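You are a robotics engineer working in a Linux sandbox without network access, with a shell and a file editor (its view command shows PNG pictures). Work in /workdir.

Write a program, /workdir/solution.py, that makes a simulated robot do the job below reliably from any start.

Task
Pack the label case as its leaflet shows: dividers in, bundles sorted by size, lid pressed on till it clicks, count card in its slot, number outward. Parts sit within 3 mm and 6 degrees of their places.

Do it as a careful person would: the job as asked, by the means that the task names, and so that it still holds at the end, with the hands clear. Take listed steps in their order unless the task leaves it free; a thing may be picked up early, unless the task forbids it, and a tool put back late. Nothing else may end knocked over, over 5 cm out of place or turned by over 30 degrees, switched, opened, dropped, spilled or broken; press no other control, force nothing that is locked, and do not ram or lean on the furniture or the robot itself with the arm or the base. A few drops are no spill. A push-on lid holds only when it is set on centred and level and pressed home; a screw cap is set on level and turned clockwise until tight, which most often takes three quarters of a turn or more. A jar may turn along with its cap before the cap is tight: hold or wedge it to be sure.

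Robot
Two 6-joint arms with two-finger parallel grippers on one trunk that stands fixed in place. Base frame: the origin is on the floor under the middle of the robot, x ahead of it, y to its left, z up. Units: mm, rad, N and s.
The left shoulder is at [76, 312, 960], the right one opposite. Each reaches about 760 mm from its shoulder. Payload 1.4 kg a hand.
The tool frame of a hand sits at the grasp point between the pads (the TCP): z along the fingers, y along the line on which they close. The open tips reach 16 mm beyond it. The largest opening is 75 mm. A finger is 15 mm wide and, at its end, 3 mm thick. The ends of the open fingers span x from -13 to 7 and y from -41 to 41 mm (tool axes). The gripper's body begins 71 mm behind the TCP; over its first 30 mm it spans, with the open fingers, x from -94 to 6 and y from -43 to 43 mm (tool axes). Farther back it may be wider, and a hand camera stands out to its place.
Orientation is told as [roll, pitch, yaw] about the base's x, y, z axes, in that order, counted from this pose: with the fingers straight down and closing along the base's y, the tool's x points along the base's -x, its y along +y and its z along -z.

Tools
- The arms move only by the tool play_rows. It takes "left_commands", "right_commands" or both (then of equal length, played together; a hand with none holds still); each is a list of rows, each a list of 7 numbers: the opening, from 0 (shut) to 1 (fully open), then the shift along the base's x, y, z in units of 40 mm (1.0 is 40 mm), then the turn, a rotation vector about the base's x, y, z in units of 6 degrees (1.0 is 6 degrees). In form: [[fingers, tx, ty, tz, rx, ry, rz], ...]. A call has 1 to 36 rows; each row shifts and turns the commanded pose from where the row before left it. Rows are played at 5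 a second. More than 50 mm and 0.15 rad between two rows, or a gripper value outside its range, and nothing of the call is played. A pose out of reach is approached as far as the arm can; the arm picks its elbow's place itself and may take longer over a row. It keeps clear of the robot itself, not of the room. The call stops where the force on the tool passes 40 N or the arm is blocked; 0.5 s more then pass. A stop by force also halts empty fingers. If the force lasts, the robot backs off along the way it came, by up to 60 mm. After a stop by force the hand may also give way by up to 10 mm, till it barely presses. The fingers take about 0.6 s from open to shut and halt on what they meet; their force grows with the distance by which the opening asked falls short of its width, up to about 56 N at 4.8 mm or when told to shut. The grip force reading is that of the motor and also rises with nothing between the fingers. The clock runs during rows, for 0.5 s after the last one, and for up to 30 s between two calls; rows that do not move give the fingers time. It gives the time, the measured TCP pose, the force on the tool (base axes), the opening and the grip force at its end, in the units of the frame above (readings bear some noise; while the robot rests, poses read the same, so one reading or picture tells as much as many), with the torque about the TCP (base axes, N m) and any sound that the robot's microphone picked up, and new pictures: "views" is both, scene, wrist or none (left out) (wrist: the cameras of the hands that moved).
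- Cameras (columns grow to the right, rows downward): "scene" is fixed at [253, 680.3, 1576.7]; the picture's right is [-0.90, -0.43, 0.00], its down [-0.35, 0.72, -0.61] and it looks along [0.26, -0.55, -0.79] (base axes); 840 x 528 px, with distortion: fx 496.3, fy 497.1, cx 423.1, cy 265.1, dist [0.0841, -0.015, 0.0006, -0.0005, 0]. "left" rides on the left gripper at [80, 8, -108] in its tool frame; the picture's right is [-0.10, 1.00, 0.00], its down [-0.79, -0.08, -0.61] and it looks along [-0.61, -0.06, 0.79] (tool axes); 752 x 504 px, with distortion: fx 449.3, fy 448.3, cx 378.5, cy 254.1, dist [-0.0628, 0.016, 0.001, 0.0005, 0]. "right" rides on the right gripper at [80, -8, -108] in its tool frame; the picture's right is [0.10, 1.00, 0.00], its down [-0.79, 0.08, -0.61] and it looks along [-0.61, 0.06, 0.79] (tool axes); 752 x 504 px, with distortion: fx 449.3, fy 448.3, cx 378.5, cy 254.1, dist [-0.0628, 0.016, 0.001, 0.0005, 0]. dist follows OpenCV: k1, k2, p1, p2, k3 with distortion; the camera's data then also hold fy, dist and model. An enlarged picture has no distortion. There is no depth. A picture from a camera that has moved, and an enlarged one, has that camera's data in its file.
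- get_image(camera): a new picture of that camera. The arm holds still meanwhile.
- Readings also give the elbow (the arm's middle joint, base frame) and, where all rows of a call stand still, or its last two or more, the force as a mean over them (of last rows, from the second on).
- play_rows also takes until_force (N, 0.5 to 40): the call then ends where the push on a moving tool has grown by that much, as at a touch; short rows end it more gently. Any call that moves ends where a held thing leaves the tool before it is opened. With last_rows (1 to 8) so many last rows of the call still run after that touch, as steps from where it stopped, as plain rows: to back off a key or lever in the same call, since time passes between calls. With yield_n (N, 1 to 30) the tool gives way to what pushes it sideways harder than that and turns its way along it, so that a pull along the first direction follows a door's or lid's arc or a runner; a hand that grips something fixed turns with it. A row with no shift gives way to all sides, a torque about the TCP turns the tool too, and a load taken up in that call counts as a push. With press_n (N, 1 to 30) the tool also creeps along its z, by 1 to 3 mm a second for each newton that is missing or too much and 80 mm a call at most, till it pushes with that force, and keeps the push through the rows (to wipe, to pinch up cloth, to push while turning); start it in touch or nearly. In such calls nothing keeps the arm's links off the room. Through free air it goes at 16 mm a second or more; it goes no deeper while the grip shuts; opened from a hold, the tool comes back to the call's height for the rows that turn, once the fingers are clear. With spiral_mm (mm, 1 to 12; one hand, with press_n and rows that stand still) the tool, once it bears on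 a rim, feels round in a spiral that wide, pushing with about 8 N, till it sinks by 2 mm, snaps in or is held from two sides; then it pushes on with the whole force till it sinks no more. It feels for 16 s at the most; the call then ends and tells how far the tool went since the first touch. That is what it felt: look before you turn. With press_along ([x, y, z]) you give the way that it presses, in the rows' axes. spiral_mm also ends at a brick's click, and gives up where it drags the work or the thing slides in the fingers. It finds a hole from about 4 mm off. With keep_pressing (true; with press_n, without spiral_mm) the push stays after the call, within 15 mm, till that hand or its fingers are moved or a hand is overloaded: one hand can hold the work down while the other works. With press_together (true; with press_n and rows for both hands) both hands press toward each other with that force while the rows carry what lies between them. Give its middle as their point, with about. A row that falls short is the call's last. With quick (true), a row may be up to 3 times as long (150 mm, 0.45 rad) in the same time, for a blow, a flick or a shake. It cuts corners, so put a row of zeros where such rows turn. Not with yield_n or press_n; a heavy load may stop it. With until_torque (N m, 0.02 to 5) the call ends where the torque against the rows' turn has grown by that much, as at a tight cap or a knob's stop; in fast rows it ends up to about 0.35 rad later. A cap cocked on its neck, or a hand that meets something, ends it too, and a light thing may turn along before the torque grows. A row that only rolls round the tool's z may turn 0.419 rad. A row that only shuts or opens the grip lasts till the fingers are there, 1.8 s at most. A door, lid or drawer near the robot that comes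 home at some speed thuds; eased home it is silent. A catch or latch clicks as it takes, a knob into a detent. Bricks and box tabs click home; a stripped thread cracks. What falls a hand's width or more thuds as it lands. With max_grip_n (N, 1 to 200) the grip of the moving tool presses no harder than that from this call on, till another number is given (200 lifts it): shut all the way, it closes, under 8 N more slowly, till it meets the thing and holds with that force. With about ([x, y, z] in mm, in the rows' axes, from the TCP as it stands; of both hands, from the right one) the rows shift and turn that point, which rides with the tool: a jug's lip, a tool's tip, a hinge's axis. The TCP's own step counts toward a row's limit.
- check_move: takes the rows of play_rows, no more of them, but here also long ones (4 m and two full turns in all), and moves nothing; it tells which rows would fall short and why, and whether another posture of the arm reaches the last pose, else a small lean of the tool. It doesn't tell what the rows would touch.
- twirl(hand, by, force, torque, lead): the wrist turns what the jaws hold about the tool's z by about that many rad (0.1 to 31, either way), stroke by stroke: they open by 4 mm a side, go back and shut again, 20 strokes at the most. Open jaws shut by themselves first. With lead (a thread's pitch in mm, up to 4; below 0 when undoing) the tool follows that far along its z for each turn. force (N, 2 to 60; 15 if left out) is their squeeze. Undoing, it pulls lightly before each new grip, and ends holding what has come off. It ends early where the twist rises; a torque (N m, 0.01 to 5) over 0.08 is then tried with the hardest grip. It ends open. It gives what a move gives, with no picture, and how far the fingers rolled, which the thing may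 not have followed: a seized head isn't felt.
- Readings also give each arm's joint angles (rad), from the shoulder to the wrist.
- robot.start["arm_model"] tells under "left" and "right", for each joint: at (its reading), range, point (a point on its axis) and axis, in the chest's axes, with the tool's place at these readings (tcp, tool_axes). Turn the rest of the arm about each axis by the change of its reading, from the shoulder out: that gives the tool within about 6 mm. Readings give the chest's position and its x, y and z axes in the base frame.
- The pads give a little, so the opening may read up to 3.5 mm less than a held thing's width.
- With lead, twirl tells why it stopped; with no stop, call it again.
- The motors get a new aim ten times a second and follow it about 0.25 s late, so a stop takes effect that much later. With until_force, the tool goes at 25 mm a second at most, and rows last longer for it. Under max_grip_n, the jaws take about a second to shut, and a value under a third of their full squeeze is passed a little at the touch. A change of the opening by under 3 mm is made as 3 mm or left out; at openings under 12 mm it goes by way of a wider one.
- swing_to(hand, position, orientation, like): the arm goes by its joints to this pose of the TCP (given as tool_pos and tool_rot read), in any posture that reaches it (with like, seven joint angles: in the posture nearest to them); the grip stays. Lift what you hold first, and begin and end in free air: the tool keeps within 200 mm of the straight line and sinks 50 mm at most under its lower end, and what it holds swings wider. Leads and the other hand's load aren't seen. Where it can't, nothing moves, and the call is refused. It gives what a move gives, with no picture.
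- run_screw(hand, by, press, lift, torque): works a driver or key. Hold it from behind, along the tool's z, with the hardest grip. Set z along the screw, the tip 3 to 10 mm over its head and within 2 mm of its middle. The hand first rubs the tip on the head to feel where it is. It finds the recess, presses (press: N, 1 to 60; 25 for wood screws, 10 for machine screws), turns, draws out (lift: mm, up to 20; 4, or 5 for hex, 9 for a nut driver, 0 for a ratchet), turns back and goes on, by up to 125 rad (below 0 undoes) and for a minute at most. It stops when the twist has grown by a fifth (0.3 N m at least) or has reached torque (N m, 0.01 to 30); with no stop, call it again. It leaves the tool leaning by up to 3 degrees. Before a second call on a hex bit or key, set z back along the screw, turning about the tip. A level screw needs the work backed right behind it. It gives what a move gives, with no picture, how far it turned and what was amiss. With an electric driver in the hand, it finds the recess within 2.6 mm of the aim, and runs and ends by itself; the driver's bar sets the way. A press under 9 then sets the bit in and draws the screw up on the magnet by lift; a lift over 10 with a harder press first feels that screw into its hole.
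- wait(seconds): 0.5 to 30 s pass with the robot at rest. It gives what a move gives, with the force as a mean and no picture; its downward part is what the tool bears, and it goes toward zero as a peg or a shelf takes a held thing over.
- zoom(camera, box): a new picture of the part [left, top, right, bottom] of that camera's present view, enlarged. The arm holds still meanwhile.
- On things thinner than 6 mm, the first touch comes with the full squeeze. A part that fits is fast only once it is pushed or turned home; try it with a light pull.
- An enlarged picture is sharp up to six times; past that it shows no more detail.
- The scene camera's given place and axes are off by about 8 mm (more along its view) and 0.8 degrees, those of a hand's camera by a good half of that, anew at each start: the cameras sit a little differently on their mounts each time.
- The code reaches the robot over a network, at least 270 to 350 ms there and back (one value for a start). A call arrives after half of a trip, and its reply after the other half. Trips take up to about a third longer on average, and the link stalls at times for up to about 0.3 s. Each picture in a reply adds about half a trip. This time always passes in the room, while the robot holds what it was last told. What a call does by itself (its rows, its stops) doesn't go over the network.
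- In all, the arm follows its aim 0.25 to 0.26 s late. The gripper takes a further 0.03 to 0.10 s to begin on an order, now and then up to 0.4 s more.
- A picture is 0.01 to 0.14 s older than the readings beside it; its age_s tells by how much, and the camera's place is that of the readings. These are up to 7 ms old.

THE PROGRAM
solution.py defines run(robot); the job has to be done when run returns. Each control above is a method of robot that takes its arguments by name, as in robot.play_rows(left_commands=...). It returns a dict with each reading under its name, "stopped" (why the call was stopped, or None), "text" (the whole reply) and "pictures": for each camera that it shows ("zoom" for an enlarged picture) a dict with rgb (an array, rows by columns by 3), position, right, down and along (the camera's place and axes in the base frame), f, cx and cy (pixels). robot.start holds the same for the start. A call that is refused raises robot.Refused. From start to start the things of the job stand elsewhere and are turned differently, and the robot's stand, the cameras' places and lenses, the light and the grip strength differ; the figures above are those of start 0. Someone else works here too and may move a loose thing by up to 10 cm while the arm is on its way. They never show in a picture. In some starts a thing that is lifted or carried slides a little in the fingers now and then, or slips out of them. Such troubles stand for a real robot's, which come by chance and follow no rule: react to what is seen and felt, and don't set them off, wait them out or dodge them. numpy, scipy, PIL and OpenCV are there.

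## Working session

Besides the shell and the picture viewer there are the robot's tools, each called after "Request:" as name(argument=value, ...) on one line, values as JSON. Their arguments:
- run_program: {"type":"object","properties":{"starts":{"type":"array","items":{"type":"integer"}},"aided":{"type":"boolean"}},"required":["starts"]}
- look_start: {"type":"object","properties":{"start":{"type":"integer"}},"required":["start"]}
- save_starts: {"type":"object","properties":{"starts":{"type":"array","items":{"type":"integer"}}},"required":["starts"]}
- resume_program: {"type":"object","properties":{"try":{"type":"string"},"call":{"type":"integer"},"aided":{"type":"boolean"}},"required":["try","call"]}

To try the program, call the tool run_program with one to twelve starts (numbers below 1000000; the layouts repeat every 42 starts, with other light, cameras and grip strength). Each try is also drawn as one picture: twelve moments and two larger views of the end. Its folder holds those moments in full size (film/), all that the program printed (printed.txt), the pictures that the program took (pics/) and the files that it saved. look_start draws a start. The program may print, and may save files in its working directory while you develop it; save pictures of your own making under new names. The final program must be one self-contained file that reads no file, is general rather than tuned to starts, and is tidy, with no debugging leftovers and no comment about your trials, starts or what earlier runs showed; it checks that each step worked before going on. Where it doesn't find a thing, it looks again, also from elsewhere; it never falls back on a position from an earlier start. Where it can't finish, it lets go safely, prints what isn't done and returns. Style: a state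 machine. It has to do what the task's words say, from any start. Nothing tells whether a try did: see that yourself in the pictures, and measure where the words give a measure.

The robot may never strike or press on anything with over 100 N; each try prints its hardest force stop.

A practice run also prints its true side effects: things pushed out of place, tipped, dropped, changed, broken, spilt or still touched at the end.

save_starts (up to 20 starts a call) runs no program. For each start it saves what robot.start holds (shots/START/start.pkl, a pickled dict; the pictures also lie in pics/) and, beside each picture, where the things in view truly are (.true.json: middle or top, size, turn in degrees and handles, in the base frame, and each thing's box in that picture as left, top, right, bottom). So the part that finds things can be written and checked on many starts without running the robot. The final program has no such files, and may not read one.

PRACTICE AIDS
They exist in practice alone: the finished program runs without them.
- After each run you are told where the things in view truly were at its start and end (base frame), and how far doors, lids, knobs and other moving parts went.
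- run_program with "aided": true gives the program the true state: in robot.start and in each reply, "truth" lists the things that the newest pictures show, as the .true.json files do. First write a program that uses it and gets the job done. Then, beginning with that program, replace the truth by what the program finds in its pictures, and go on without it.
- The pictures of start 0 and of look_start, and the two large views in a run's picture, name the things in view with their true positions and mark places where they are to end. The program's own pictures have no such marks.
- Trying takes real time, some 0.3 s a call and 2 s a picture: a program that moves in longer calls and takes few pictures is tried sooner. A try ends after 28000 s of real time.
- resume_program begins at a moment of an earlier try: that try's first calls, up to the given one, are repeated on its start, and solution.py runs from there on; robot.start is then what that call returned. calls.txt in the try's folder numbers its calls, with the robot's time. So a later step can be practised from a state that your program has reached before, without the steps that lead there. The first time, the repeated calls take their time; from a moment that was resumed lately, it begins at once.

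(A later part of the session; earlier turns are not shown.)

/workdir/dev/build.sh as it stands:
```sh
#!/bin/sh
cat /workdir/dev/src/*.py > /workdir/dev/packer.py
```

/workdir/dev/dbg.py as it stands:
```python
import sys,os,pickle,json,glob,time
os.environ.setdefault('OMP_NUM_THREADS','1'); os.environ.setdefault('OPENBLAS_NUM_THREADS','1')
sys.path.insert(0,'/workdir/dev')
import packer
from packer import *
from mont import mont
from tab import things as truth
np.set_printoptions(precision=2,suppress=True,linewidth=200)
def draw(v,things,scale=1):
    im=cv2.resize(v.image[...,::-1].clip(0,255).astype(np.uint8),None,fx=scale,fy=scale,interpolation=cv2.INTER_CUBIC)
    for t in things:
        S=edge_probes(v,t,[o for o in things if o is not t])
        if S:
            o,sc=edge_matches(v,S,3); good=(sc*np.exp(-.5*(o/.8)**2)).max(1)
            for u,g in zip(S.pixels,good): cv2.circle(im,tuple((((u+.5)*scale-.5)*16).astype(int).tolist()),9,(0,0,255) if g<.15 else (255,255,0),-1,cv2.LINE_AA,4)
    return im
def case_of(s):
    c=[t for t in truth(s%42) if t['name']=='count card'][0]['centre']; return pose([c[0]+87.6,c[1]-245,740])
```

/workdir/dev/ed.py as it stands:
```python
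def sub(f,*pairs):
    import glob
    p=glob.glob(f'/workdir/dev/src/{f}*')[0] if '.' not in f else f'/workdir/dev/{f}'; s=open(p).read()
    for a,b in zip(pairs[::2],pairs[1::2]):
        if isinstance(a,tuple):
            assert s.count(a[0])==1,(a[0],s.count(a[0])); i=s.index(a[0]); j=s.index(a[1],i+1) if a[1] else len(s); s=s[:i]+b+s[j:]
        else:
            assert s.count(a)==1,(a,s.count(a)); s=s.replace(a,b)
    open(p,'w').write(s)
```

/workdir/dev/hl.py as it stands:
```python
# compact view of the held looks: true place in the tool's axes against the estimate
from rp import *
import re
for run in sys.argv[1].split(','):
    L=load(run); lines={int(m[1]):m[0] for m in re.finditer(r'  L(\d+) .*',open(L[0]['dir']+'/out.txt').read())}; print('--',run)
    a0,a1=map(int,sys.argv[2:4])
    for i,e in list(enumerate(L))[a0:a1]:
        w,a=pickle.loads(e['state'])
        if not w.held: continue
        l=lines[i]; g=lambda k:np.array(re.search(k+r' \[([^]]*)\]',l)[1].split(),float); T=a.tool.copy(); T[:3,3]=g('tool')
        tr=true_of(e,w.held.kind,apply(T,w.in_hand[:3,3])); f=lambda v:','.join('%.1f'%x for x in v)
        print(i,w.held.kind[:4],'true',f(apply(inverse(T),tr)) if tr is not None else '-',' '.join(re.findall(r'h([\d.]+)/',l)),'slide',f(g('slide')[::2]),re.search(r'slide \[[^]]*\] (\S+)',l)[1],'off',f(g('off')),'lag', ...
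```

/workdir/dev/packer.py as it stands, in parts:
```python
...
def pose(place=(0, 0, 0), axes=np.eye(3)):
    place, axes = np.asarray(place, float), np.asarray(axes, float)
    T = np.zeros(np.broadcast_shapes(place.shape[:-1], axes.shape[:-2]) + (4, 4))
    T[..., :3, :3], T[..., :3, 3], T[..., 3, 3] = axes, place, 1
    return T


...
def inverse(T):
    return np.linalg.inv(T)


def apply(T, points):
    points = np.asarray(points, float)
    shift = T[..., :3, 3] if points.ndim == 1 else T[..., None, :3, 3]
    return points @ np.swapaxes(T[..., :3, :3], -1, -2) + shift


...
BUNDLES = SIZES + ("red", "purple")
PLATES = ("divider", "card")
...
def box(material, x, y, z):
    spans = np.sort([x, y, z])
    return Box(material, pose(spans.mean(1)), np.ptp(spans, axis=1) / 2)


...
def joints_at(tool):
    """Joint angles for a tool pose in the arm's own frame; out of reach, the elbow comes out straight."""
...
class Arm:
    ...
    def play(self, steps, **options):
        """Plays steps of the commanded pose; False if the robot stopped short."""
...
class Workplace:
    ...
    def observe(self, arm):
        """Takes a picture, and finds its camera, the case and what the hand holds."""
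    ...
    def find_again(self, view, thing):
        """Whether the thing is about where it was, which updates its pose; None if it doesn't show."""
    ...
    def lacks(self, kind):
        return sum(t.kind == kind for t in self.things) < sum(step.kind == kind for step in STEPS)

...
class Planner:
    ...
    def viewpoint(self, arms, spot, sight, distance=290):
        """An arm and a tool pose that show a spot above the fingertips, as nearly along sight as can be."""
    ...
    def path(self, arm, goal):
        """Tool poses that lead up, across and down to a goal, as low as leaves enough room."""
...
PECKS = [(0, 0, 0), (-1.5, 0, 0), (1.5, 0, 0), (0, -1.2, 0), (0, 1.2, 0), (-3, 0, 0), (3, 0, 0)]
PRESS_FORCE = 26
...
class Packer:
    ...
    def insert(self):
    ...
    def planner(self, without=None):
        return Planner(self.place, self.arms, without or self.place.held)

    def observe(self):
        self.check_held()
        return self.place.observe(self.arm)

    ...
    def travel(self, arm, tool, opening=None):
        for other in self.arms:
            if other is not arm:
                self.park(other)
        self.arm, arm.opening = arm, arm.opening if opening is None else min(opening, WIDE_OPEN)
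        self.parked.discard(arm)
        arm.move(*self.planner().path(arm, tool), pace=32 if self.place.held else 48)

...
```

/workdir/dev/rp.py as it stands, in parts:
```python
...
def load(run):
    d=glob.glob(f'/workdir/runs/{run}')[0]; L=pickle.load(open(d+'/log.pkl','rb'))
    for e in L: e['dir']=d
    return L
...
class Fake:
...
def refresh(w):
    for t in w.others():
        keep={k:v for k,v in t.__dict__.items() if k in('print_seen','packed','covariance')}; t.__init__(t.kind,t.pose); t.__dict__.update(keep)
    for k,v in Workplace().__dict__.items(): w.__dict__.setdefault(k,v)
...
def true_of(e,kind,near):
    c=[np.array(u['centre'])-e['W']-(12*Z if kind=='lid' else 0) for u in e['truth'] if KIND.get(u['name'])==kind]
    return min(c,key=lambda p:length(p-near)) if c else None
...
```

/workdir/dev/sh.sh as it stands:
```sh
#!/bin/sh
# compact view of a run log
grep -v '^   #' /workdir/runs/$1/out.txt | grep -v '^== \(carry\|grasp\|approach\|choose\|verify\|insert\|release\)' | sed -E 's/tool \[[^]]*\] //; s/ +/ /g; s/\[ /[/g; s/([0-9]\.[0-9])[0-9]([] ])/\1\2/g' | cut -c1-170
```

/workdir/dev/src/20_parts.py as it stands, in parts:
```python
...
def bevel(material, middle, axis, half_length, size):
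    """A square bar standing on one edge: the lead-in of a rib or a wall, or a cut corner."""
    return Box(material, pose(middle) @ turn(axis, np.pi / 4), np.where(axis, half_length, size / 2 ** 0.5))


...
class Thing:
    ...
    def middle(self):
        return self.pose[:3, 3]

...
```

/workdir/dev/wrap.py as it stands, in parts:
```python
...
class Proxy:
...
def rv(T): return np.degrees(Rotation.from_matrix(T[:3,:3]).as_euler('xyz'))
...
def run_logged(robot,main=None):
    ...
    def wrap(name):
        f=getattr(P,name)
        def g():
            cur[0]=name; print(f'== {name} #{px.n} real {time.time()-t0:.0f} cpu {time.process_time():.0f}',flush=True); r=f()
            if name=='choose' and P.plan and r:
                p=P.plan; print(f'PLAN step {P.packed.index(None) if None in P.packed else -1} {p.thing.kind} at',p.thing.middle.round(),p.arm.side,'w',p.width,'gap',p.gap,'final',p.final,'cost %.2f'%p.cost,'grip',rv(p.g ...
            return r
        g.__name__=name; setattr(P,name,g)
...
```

View /workdir/pics/m1.png

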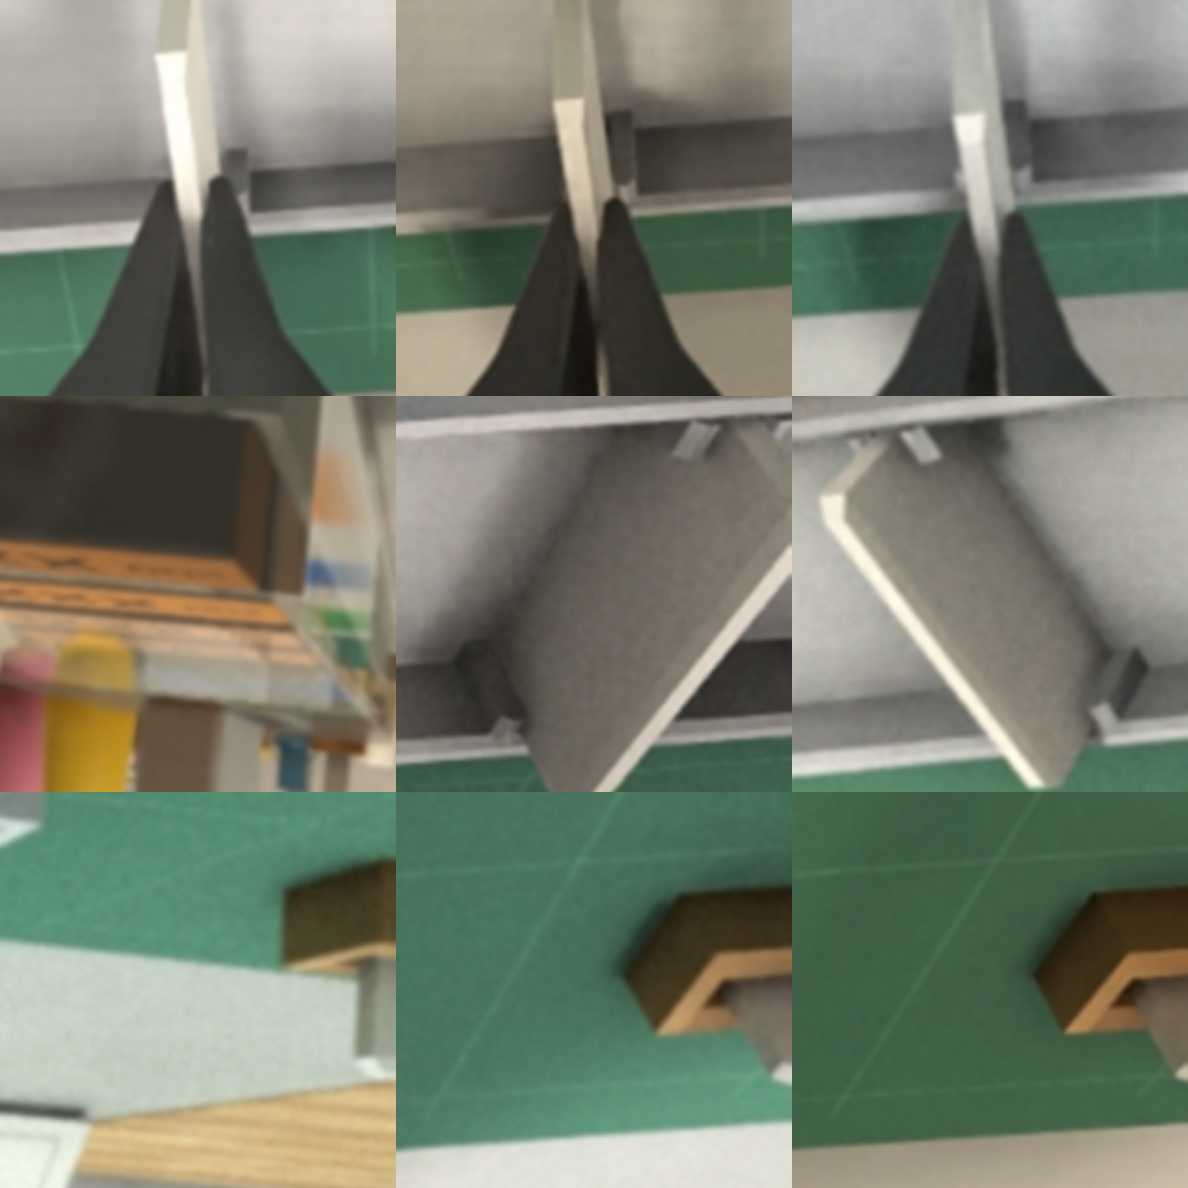

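```bash
cd /workdir/dev && python - <<'E'
from ed import sub
sub('20','card=(1.5, 23.0), divider=(2.0, 24.2)','card=(1.5, 22.8), divider=(1.85, 24.3)',
 ('SHAPES.update(divider','              card='),
'''SHAPES.update(divider=[box("white", (-23.1, 23.1), (-1.2, 1.2), (-11.3, 11.3)), box("white", (-21.4, 21.4), (-1.2, 1.2), (-13, 13)),
                       *(bevel("white", (x, 0, z), Y, 1.2, 1.7) for x in (-21.4, 21.4) for z in (-11.3, 11.3))],
''','(-30.4, 30.4), (-147.1, 147.1), (-12, 12)), box("case", (-6.9, 6.9), (-27.7, 27.7), (12, 35.6))','(-30.4, 30.4), (-147.1, 147.1), (-12.2, 12.2)), box("case", (-6.8, 6.8), (-27.6, 27.6), (12.2, 35.6))','LEDGE + 12)','LEDGE + 12.3)')
E
sh build.sh; cd ..; sh dev/sh.sh 016_start58 | grep -n 'PLAN\|retry\|Stop' | head; python dev/hl.py 016_start58 10 30;  python dev/rp.py 016_start58 c 18 19 20 21
```

```text
26:PLAN step 0 divider at [23. 245. 13.] left w 3.0 gap 7.0 final True cost 1.2 grip [0. -27. 180.] skew 0 target [-0. 77. 16.] [0. 0. 180.]
38:PLAN step 1 divider at [-32. 245. 13.] right w 3.0 gap 7.0 final True cost 2.2 grip [0. -45. 0.] skew 0 target [0. -20. 16.] [0. 0. 0.]
47:== retry #69 real 188 cpu 14
54:== retry #84 real 221 cpu 15
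58:== retry #93 real 241 cpu 15
63:== retry #104 real 264 cpu 16
67:== retry #114 real 283 cpu 17
74:== retry #130 real 317 cpu 18
80:== retry #143 real 346 cpu 19
86:== retry #156 real 373 cpu 20
-- 016_start58
10 divi true 7.2,-0.1,19.5 0.42 0.56 slide 0.9,0.3 0.2 off -0.7,-0.9,16.2 lag -0.3 rel -0.3,0.1,-0.5
11 divi true 7.2,-0.1,19.6 0.37 0.53 slide 0.7,0.3 0.1 off -0.4,-0.9,16.3 lag -0.6 rel -0.0,0.1,-0.4
12 divi true 7.3,-0.2,19.6 0.41 0.54 slide 0.9,0.3 0.2 off -0.6,-0.8,16.3 lag -0.4 rel -0.3,0.2,-0.4
13 divi true 7.3,-0.2,19.6 0.38 0.52 slide 0.8,0.3 0.1 off -0.4,-0.8,16.4 lag -0.5 rel -0.1,0.2,-0.3
14 divi true 7.7,-0.4,19.5 0.65 0.69 slide 0.6,0.4 0.1 off -0.1,0.2,1.5 lag 2.5 rel 0.2,0.3,-0.2
17 divi true 11.6,-0.0,17.3 0.87 0.97 slide -0.1,0.9 -0.2 off 1.7,3.2,34.2 lag 2.8 rel 1.3,0.8,0.5
18 divi true 10.9,-0.4,17.5 0.54 0.78 slide 2.1,-0.4 -1.1 off -2.4,-1.4,16.3 lag -0.2 rel -0.8,1.1,-0.4
19 divi true 11.9,-0.8,17.0 0.57 0.75 slide 2.2,-0.4 -1.1 off -0.3,1.2,17.7 lag 0.9 rel -0.7,1.5,-0.0
20 divi true 11.8,0.3,17.7 0.60 0.63 slide 2.2,-0.4 -1.1 off -0.6,1.2,17.1 lag 0.3 rel -1.1,0.4,0.4
21 divi true 11.3,0.9,18.0 0.63 0.66 slide 2.2,-0.4 -1.0 off -0.2,-0.2,17.0 lag 0.3 rel -1.7,-0.2,0.3
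22 divi true 11.1,1.3,17.2 0.74 0.78 slide 2.1,-0.5 -1.0 off 5.6,0.5,13.4 lag 5.1 rel -0.9,-0.5,-0.3
23 divi true 11.5,-0.8,17.2 0.77 0.87 slide 2.1,-0.5 -1.0 off 0.2,-2.0,29.6 lag -0.8 rel -1.3,1.6,-0.1
24 divi true 11.1,-0.8,17.6 0.66 0.74 slide 2.2,-0.5 -1.0 off -2.4,-0.4,17.6 lag 0.2 rel -0.8,1.5,-0.1
25 divi true 11.1,-0.5,17.6 0.68 0.70 slide 2.2,-0.5 -1.0 off -2.4,-0.3,17.5 lag 0.6 rel -0.8,1.2,-0.2
26 divi true 11.6,-0.4,17.0 0.71 0.72 slide 2.2,-0.4 -1.1 off -2.4,-0.3,17.4 lag 0.8 rel -0.8,1.1,-0.3
27 divi true 12.7,0.5,16.3 0.60 0.83 slide 3.0,-0.6 0.9 off -1.1,0.5,18.2 lag 1.4 rel -1.6,0.1,-0.5
28 divi true 11.2,-0.8,17.7 0.95 0.97 slide 2.7,-0.7 0.9 off 2.4,0.2,12.5 lag 4.3 rel -2.0,1.6,-0.2
29 divi true 11.3,-0.8,17.4 0.86 0.87 slide 2.9,-0.6 0.9 off 0.3,-0.6,30.2 lag -0.3 rel -2.2,1.6,-0.5
```

View /workdir/pics/m1.png

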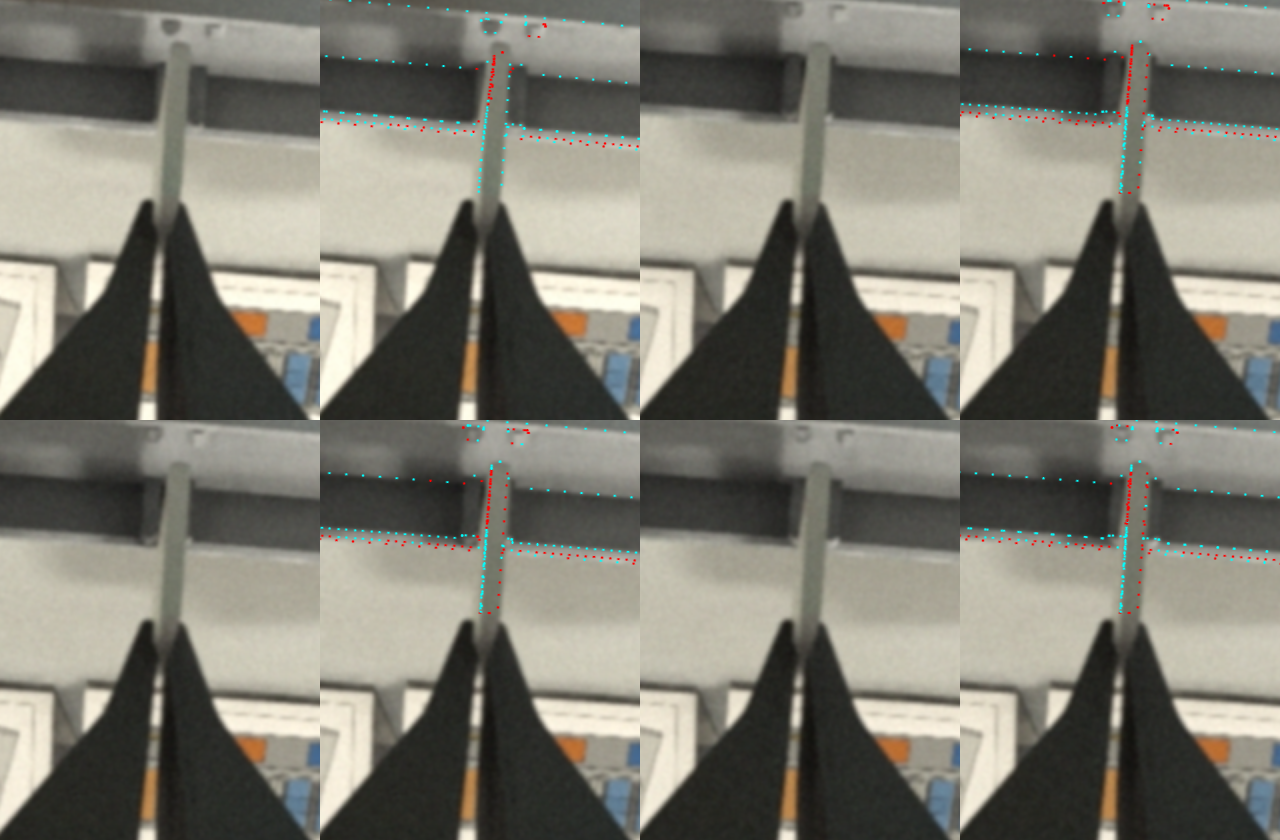

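```bash
cd /workdir && cat > dev/z3.py <<'E'
# sequential replay of held looks with the present code
from rp import *
run=sys.argv[1]; L=load(run); g=None
for i in range(int(sys.argv[2]),int(sys.argv[3])):
    e=L[i]; w,a=pickle.loads(e['state']); a.robot=Fake(e); refresh(w)
    if not w.held: g=None; continue
    if g is None: g=w.as_gripped
    w.as_gripped=w.in_hand=g; v=w.observe(a); tr=true_of(e,w.held.kind,w.held.middle); tc=true_of(e,'case',np.zeros(3))
    print(i,'grip',g[:3,3],'true',apply(inverse(a.tool),tr),'fit',w.in_hand[:3,3],'case',w.case.middle[:2],rv(w.case.pose)[2].round(2),'tc',tc[:2]+[14.1,0] if tc is not None else 0,'held',tr,rv(w.held.pose).round(1))
E
python dev/z3.py 016_start58 17 30; python dev/rp.py 016_start58 f 17 19 22 28
```

```text
17 grip [ 8.45  0.   19.93] true [10.15  0.28 19.07] fit [ 8.49  0.58 19.91] case [ 0.13 -0.74] -0.06 tc [-0.5  0. ] held [  0.4 -18.   50. ] [-0.6 -0.   1.6]
18 grip [ 8.45  0.   19.93] true [11.39 -0.4  17.57] fit [ 8.47  0.71 19.91] case [1.65 0.7 ] 0.11 tc [-0.5  0. ] held [ -1.6 -22.   33. ] [-0.5 -0.3 -0.7]
19 grip [ 8.45  0.   19.93] true [11.75 -0.74 17.75] fit [ 8.46  0.73 19.91] case [1.65 0.45] 0.01 tc [-0.5  0. ] held [  0.4 -20.   34. ] [-0.1  0.4 -1.2]
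20 grip [ 8.45  0.   19.93] true [12.26  0.28 17.79] fit [ 8.46  0.72 19.91] case [ 2.33 -0.6 ] -0.13 tc [-0.5  0. ] held [  0.4 -20.   33. ] [-0.1  0.5 -1.2]
21 grip [ 8.45  0.   19.93] true [11.81  0.9  18.05] fit [ 8.46  0.74 19.91] case [ 2.32 -0.83] -0.17 tc [-0.5  0. ] held [  1.4 -21.   33. ] [-0.1  0.6 -1.4]
22 grip [ 8.45  0.   19.93] true [11.66  1.22 17.34] fit [ 8.47  0.7  19.91] case [ 2.08 -0.83] -0.16 tc [-0.5  0. ] held [  6.4 -20.   30. ] [ 0.6 -0.7 -1.3]
23 grip [ 8.45  0.   19.93] true [10.28 -0.52 18.62] fit [ 8.51  0.61 19.91] case [0.27 0.39] 0.0 tc [-0.5  0. ] held [  1.4 -23.   46. ] [-0.2  0.8 -1.2]
24 grip [ 8.45  0.   19.93] true [11.63 -0.75 17.63] fit [ 8.47  0.73 19.91] case [1.68 1.06] 0.03 tc [-0.5  0. ] held [ -1.6 -21.   34. ] [ 0.1  0.7 -1.3]
25 grip [ 8.45  0.   19.93] true [11.51 -0.5  17.66] fit [ 8.47  0.72 19.91] case [1.62 0.75] -0.01 tc [-0.5  0. ] held [ -1.6 -21.   34. ] [ 0.   0.7 -1.3]
26 grip [ 8.45  0.   19.93] true [11.55 -0.29 17.6 ] fit [ 8.46  0.74 19.91] case [1.7  0.52] -0.06 tc [-0.5  0. ] held [ -1.6 -21.   34. ] [ 0.1  0.7 -1.3]
27 grip [ 8.45  0.   19.93] true [12.04  0.33 17.5 ] fit [ 8.47  0.72 19.91] case [ 2.23 -0.05] -0.14 tc [-0.5  0. ] held [  0.4 -20.   35. ] [ 0.2  0.6 -1.4]
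28 grip [ 8.45  0.   19.93] true [11.75 -0.88 17.82] fit [ 8.49 -0.   19.92] case [2.43 0.58] -0.05 tc [-0.5  0. ] held [  4.4 -21.   29. ] [-0.  -2.2 -2.6]
29 grip [ 8.45  0.   19.93] true [10.22 -0.45 18.88] fit [ 8.44  0.07 19.91] case [0.3  0.86] -0.06 tc [-0.5  0. ] held [  2.4 -21.   47. ] [-0.4 -1.5 -2.4]
```

View /workdir/pics/m1.png

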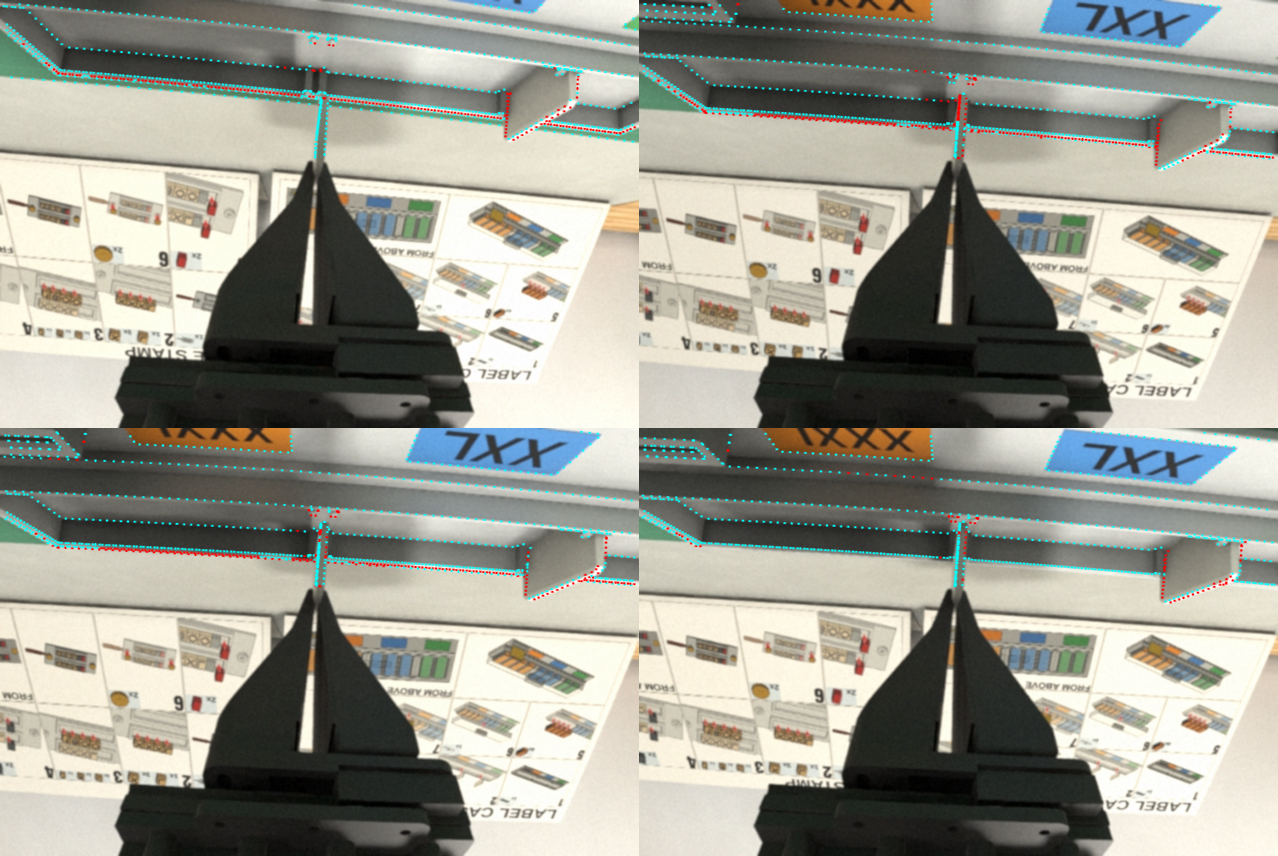

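```bash
cd /workdir && cat > dev/z4.py <<'E'
from rp import *
run=sys.argv[1]; L=load(run); p=None
for i in range(int(sys.argv[2]),int(sys.argv[3])):
    w,a=pickle.loads(L[i]['state']); q=a.joints; c=joints_at(inverse(a.foot)@a.command)
    if p: print(i,L[i]['st'][:6],'dread',a.reading[:3,3]-p[2][:3,3],'dq',((q-p[0])*1000).round(),'lagq',((q-c)*1000).round(),'lag',a.lag[:3].round(1))
    p=(q,c,a.reading)
E
python dev/z4.py 016_start58 7 40; grep -A12 'L23 ' runs/016_start58/out.txt | grep '^   #' | cut -c1-110
```

```text
8 carry dread [ -32.6 -174.1    8.3] dq [ -420.    78.  -161.  -183.  -724. -1900.] lagq [ 0. -2.  2.  3.  3.  3.] lag [-0.7  0.4  0.4]
9 insert dread [  0.2  -0.3 -16. ] dq [ -1.  -0.  67. -79.  -3.  -6.] lagq [-3.  3. -3.  1. -1. -0.] lag [-0.6 -1.1 -0.8]
10 insert dread [1.2 1.1 0.9] dq [ 3. -2.  0. -1. -0.  2.] lagq [-0.  1. -2.  1. -0. -0.] lag [ 0.  -0.2 -0.1]
11 insert dread [0.1 0.  0. ] dq [ 0.  0. -1.  0.  0.  0.] lagq [-1.  1. -1.  0.  0. -1.] lag [-0.3 -0.6 -0.3]
12 insert dread [0. 0. 0.] dq [0. 0. 0. 0. 0. 0.] lagq [-1.  1. -0. -1. -1. -0.] lag [-0.2 -0.6 -0.3]
13 insert dread [0.  0.  0.1] dq [ 0.  1. -3.  3.  0. -1.] lagq [-1.  2. -3.  3.  0. -1.] lag [-0.3 -0.5 -0.3]
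14 insert dread [ -0.1   1.  -15.6] dq [  1.   4.  59. -72.   1.   2.] lagq [  0. -15.  22. -15.  -1.   2.] lag [-0.2  0.4  2.4]
15 verify dread [ 2.2  2.  48.1] dq [  5. -53. -90. 137.   1.   3.] lagq [  2.  -4.  14. -11.   2.   1.] lag [ 0.3  1.3 -1.5]
16 approa dread [-30.8 171.5 -21.8] dq [1346.  135.  -75. -232. -284. -178.] lagq [ 1. -9. 14. -8.  3.  2.] lag [-0.5 -0.1  1. ]
17 carry dread [  25.9 -258.4    7.8] dq [-229. -594. 1130. -696.  883. 1044.] lagq [ 3. -7.  2.  3.  1. -4.] lag [-1.   1.   2.1]
18 insert dread [ -3.1  -1.7 -17.4] dq [  7.  38.  24. -55.  30.  29.] lagq [ 2.  0.  4. -6. -1. -4.] lag [-0.8  1.  -0.6]
19 insert dread [2.6 1.8 1.6] dq [ -1.   7. -32.  40.  -3.  15.] lagq [ 3. -1.  1. -1.  5.  3.] lag [-0.2  0.6  0.4]
20 insert dread [ 0.6 -1.4 -0.8] dq [-4.  2. -1.  0. -3. -2.] lagq [ 1.  1.  1. -2.  2. -1.] lag [-0.2  0.2 -0.3]
21 insert dread [ 0.4 -1.4  0.2] dq [-3. -1.  1. -1. -2. -1.] lagq [ 1.  0.  1. -3.  0. -1.] lag [-0.1  0.3 -0.2]
22 insert dread [ 4.5  0.5 -4.5] dq [ -4.  18.   8. -52.  -4.  -1.] lagq [ -4.  -7.   5. -24.  -4.  -3.] lag [4.2 0.7 4.7]
23 carry dread [-4.4 -0.7 17.6] dq [  3. -50. -19.  96.   2.   4.] lagq [-1.  2.  3. -6. -1.  3.] lag [ 0.  0. -1.]
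24 insert dread [ -2.8   2.  -12.5] dq [  6.  26.  17. -42.   1.   2.] lagq [-0. -2.  0.  4. -3. -2.] lag [-0.7 -0.1  0. ]
25 insert dread [-0.1 -0.5 -0.4] dq [-0.  1.  1. -1.  2.  0.] lagq [-1. -2.  2.  1. -1.  2.] lag [-0.5 -0.5  0.1]
26 insert dread [ 0.2 -0.5 -0.3] dq [-1.  1.  1. -2. -1. -1.] lagq [-1. -1.  3.  0. -1.  2.] lag [-0.6 -0.4 -0.2]
27 insert dread [2.  0.5 1.9] dq [-1. -0. -7.  3. -2. -0.] lagq [-1. -1. -3.  2. -2.  0.] lag [0.8 0.1 1.1]
28 insert dread [ 1.6  0.3 -6.8] dq [   6.   16.   45. -107.   18.  -10.] lagq [ -1.  -3.  -2. -10.  -1.  -1.] lag [2.8 1.2 3.4]
29 carry dread [-1.1 -0.3 18.7] dq [  1. -49. -20.  81.   3.  -1.] lagq [-0.  3.  3. -9.  2. -1.] lag [ 0.4 -0.2 -1.1]
30 insert dread [  0.9   0.5 -11.8] dq [  0.  33.   3. -36.   0.   0.] lagq [ 0. -2.  3. -3. -0. -5.] lag [-0.2  0.   0.5]
31 insert dread [ 3.1  1.  -6.5] dq [ -3.  23.   1. -36.  -5.   3.] lagq [  0.  -4.  -1. -11.  -0.  -1.] lag [2.6 1.5 3.4]
32 carry dread [-4.4 -1.6 18.9] dq [  3. -59.  -4.  76.   4.   0.] lagq [ 1.  1.  2. -6.  1.  2.] lag [-0.   0.5 -0.5]
33 insert dread [ -0.5  -1.  -11.1] dq [ -1.  27.   9. -33.   1.   1.] lagq [-0. -5. -1.  8.  1.  1.] lag [-0.4 -0.3  1.7]
34 insert dread [ 1.4 -1.3 -0.9] dq [ -6.   2.   5. -15.  -8.  -2.] lagq [-2. -2.  2. -4. -1. -3.] lag [ 0.5 -0.5  0.8]
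35 insert dread [ 2.9  0.5 -6.8] dq [ -2.  24.  -1. -32.  -0.   0.] lagq [-1. -2. -5. -7. -1. -3.] lag [3.3 1.  3.4]
36 carry dread [-2.7  0.6 19. ] dq [  5. -53. -13.  78.   4.   2.] lagq [-1.  1.  2. -7. -0.  3.] lag [ 0.5 -0.1 -0.3]
37 insert dread [ -1.4   2.8 -12.2] dq [  8.  32.   6. -35.   5.   3.] lagq [-0. -4.  2.  1. -1.  1.] lag [-0.3 -0.2  0.9]
38 insert dread [ 5.5  2.1 -7.5] dq [  1.  33.  -1. -57.   7.  -0.] lagq [  2.  -3.  -6. -16.  11.  -3.] lag [5.2 1.8 6. ]
39 carry dread [-5.  -3.7 20.1] dq [ -4. -65.  -7.  97.  -8.  -5.] lagq [-1. -0.  2. -5.  0.  1.] lag [ 0.6 -0.5  0.3]
   #73 t129.3 r n4 g0 d [ -1.86   2.08 -13.5 ] w 1.7 59.1 F [0.9, -1.0, 2.3]   
   #75 t131.1 r n1 g0 d [-0.07  0.11 -0.51] w 1.7 58.7 F [-0.8, -1.0, 1.1]   
   #77 t133.1 r n1 g0 d [ 0.4  -0.4   0.05] w 1.7 58.9 F [-0.5, -0.5, 0.4]   
   #79 t134.8 r n1 g0 d [ 0.41 -0.13  0.27] w 1.7 59.4 F [-1.3, -1.3, 1.1]   
   #81 t136.6 r n1 g0 d [-0.35 -0.81 -2.95] w 1.7 59.1 F [0.9, -0.2, 1.4]   
   #82 t137.7 r n1 g0 d [-0.03  0.02 -3.09] w 1.7 59.0 F [-1.1, -0.1, 2.4]   
   #83 t138.7 r n1 g0 d [-0.03  0.02 -3.12] w 1.7 59.0 F [-0.4, -0.4, 2.2]   
```

```bash
cd /workdir && grep -A14 '^== press' runs/015_start1/out.txt | cut -c1-220; grep -A9 '^== press' runs/016_start55/out.txt | cut -c1-220
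```

```text
== press #472 real 1123 cpu 55
   #473 t660.8 l n15 g0 d [0. 0. 0.] w 55.2 51.9 F [-4.4, 1.5, 26.3] {'press_n': 26, 'press_along': [0, 0, -1]}  EXTRA {'heard': 'snap'}
  L160 #474 tool [-0.03  1.42 55.64] lag -2.6 case [ 0.9  -0.16] -0.47 b0.46/52 c0.30/266 c0.23/150 c0.23/163 c0.32/152 h0.37/193 off [ 0.39  1.91 -4.76] [-0.72  0.31 -0.43] slide [0.44 0.06 1.01] -1.6 ERR [ 0.9  0.8 -5.
== release #474 real 1132 cpu 56
   #475 t664.2 l n2 g61 d [0. 0. 0.] w 61.2 0.0 F [1.1, 0.6, 0.3]   
   #476 t665.7 l n3 g61 d [-1.17  1.55 17.16] w 61.3 0.2 F [3.4, -2.5, 0.7]   
   #477 t666.9 l n2 g61 d [-0.19  0.26 35.02] w 61.2 0.0 F [-4.3, 2.4, -0.6]   
== verify #477 real 1139 cpu 56
  L161 #478 tool [ 1.55 -0.45 88.69] lag 1.3 case [ 0.9  -0.16] -0.47 b1.00/86 c0.14/197 c0.04/132 c0.03/250 c0.04/215
  again lid True 0.66/260 at [ 2.94 -0.07 19.41] [-1. -2. -1.] moved [2.04 0.09 0.01] [-0.9 -1.7 -0.2]  ERR [ 2.5 -1.1 -1.6]
== choose #478 real 1141 cpu 56
PLAN step 12 card at [-87. 245.  20.] left w 2.0 gap 7.0 final True cost 1.36 grip [  0. -24. 180.] skew 0 target [ -51. -116.   23.] [ 0.  0. 90.]
== approach #478 real 1141 cpu 56
   #479 t673.2 l n21 g16 d [-85.4  248.26 -16.13] w 15.7 0.1 F [1.4, -0.3, -1.1]   
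  L162 #480 tool [-86.04 249.84  72.57] lag -0.4 case [0.71 0.33] -0.43 b0.92/292 c0.54/95
== press #391 real 914 cpu 42
   #392 t562.2 l n15 g0 d [0. 0. 0.] w 55.2 51.9 F [-2.6, 0.0, 26.0] {'press_n': 26, 'press_along': [0, 0, -1]}  EXTRA {'heard': 'snap'}
  L130 #393 tool [-0.78  0.77 59.5 ] lag -4.6 case [1.51 0.84] 0.12 b0.97/39 c0.84/494 h0.63/135 h0.71/134 off [ 0.94  0.03 -0.66] [ 0.34 -0.45  0.34] slide [ 1.14 -0.    0.61] 0.3 ERR [ 3.1  0.9 -2.3]
== release #393 real 924 cpu 42
   #394 t564.0 l n2 g61 d [0. 0. 0.] w 61.2 0.5 F [2.7, -1.7, 5.4]  STOP stopped in row 1 (left hand): the force on the tool passed its limit at 40 N (the readings are from after the stop); the commanded pose is now the 
   #395 t565.4 l n3 g61 d [ 0.03  0.14 15.01] w 61.2 0.2 F [-2.1, 1.1, -1.4]   EXTRA {'stops so far': '1, the hardest at 40 N'}
   #396 t566.7 l n2 g61 d [ 0.23 -0.1  31.85] w 61.2 0.1 F [1.4, -0.5, 0.5]   EXTRA {'stops so far': '1, the hardest at 40 N'}
== verify #396 real 930 cpu 42
  L131 #397 tool [ 0.93 -3.8  94.21] lag -2.2 case [1.51 0.84] 0.12 b1.00/74 c0.00/54 c0.30/289 c0.33/252
  again lid True 0.85/213 at [ 2.05 -0.63 18.89] [-0. -0. -0.] moved [ 0.54 -1.47 -0.51] [-0.1 -0.4 -0.2]  ERR [ 2.7  0.4 -2.1]
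```

```bash
cd /workdir/dev && python - <<'E'
from ed import sub
sub('60',
 '''        costs[..., final & ~packs] = np.inf
''','''        costs += (thin + final) * 2 * np.maximum(0.6 - tools[..., 2, :3] @ PAD_TO_CAMERA, 0)
        costs[..., final & ~packs] = np.inf
''',
 'PAD = np.array([0.4, 0, 11])','PAD, PAD_TO_CAMERA = np.array([0.4, 0, 11]), np.array([0.56, 0, -0.83])')
sub('70',
 'kind, peck = self.step.kind, PECKS[self.pecks % len(PECKS)]',
 '''kind, lean = self.step.kind, (self.plan.target @ self.plan.grip)[:3, 2] * (1, 1, 0)
        peck = self.step.goal[:3, :3] @ PECKS[self.pecks % len(PECKS)] - lean''',
 '''        self.arm.play(np.zeros((15, 6)), press_n=PRESS_FORCE, press_along=[0, 0, -1])
        self.observe()
        return self.release
''','''        self.arm.play(np.zeros((15, 6)), press_n=PRESS_FORCE, press_along=[0, 0, -1])
        clicked = "snap" in self.arm.reply.get("heard", "")
        self.arm.command = self.arm.reading
        self.arm.play(np.zeros((2, 6)))
        return self.release if clicked else self.retry
''',
 '''        if self.place.find_again(self.observe(), thing) is False:
''','''        if thing.kind in PLATES:
            sight = thing.pose[:3, 1] * np.sign(thing.pose[:3, 1] @ (X - self.arm.outward * Y))
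            self.travel(*self.planner().viewpoint([self.arm], thing.middle, sight - Z, 210))
        if self.place.find_again(self.observe(), thing) is False:
''',
 'lag > 3.2','lag > 4',
 'stages = dict(divider=[(17 * Z + peck, 0.8)], card=[(15 * Z + peck, 0.8)]','stages = dict(divider=[(17 * Z + peck, 0.9)], card=[(15 * Z + peck, 0.8)]')
sub('50','if kind in BUNDLES or kind == sought:','if kind in BUNDLES or kind == sought and self.lacks(kind):')
E
cat > live.sh <<'E'
#!/bin/sh
# builds, and freezes a copy for the next batch
sh /workdir/dev/build.sh; mkdir -p /workdir/dev/live; cp /workdir/dev/packer.py /workdir/dev/wrap.py /workdir/dev/live/
cat > /workdir/solution.py <<'F'
import sys,os,importlib.util
os.environ.setdefault('OMP_NUM_THREADS','1'); os.environ.setdefault('OPENBLAS_NUM_THREADS','1'); sys.path.insert(0,'/workdir/dev')
for n in('packer','wrap'):
    s=importlib.util.spec_from_file_location(n,f'/workdir/dev/live/{n}.py'); m=sys.modules[n]=importlib.util.module_from_spec(s); s.loader.exec_module(m)
def run(robot): m.run_logged(robot)
F
E
sh live.sh; cd ..; python dev/t4.py 1 16 14 6
```

```text
1 435,50: d=L9 d=L18 x2=L6 x2=L42 x3=L12 x3=L12 x3=R0L18 x4=L21 x4=R21 x4=R18 x4=R12 l=L18 c=L24 7s
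16 435,-100: d=L27 d=R39s6 x2=L24 x2=R27 x3=R18 x3=R15 x3=R9 x4=R9 x4=R6 x4=R3 x4=R3 l=R12 c=R33 1s
14 385,50: d=L0 d=L9 x2=L3 x2=L39 x3=L0 x3=L6 x3=R21 x4=L12 x4=R9 x4=R6 x4=R3 l=L6 c=L15 1s
6 485,50: d=L18 d=L27s6 x2=L33 x2=L18L18 x3=L27 x3=R48 x3=L0L27 x4=L33 x4=R30 x4=R27 x4=R45 l=L27 c=L28t8 13s
```

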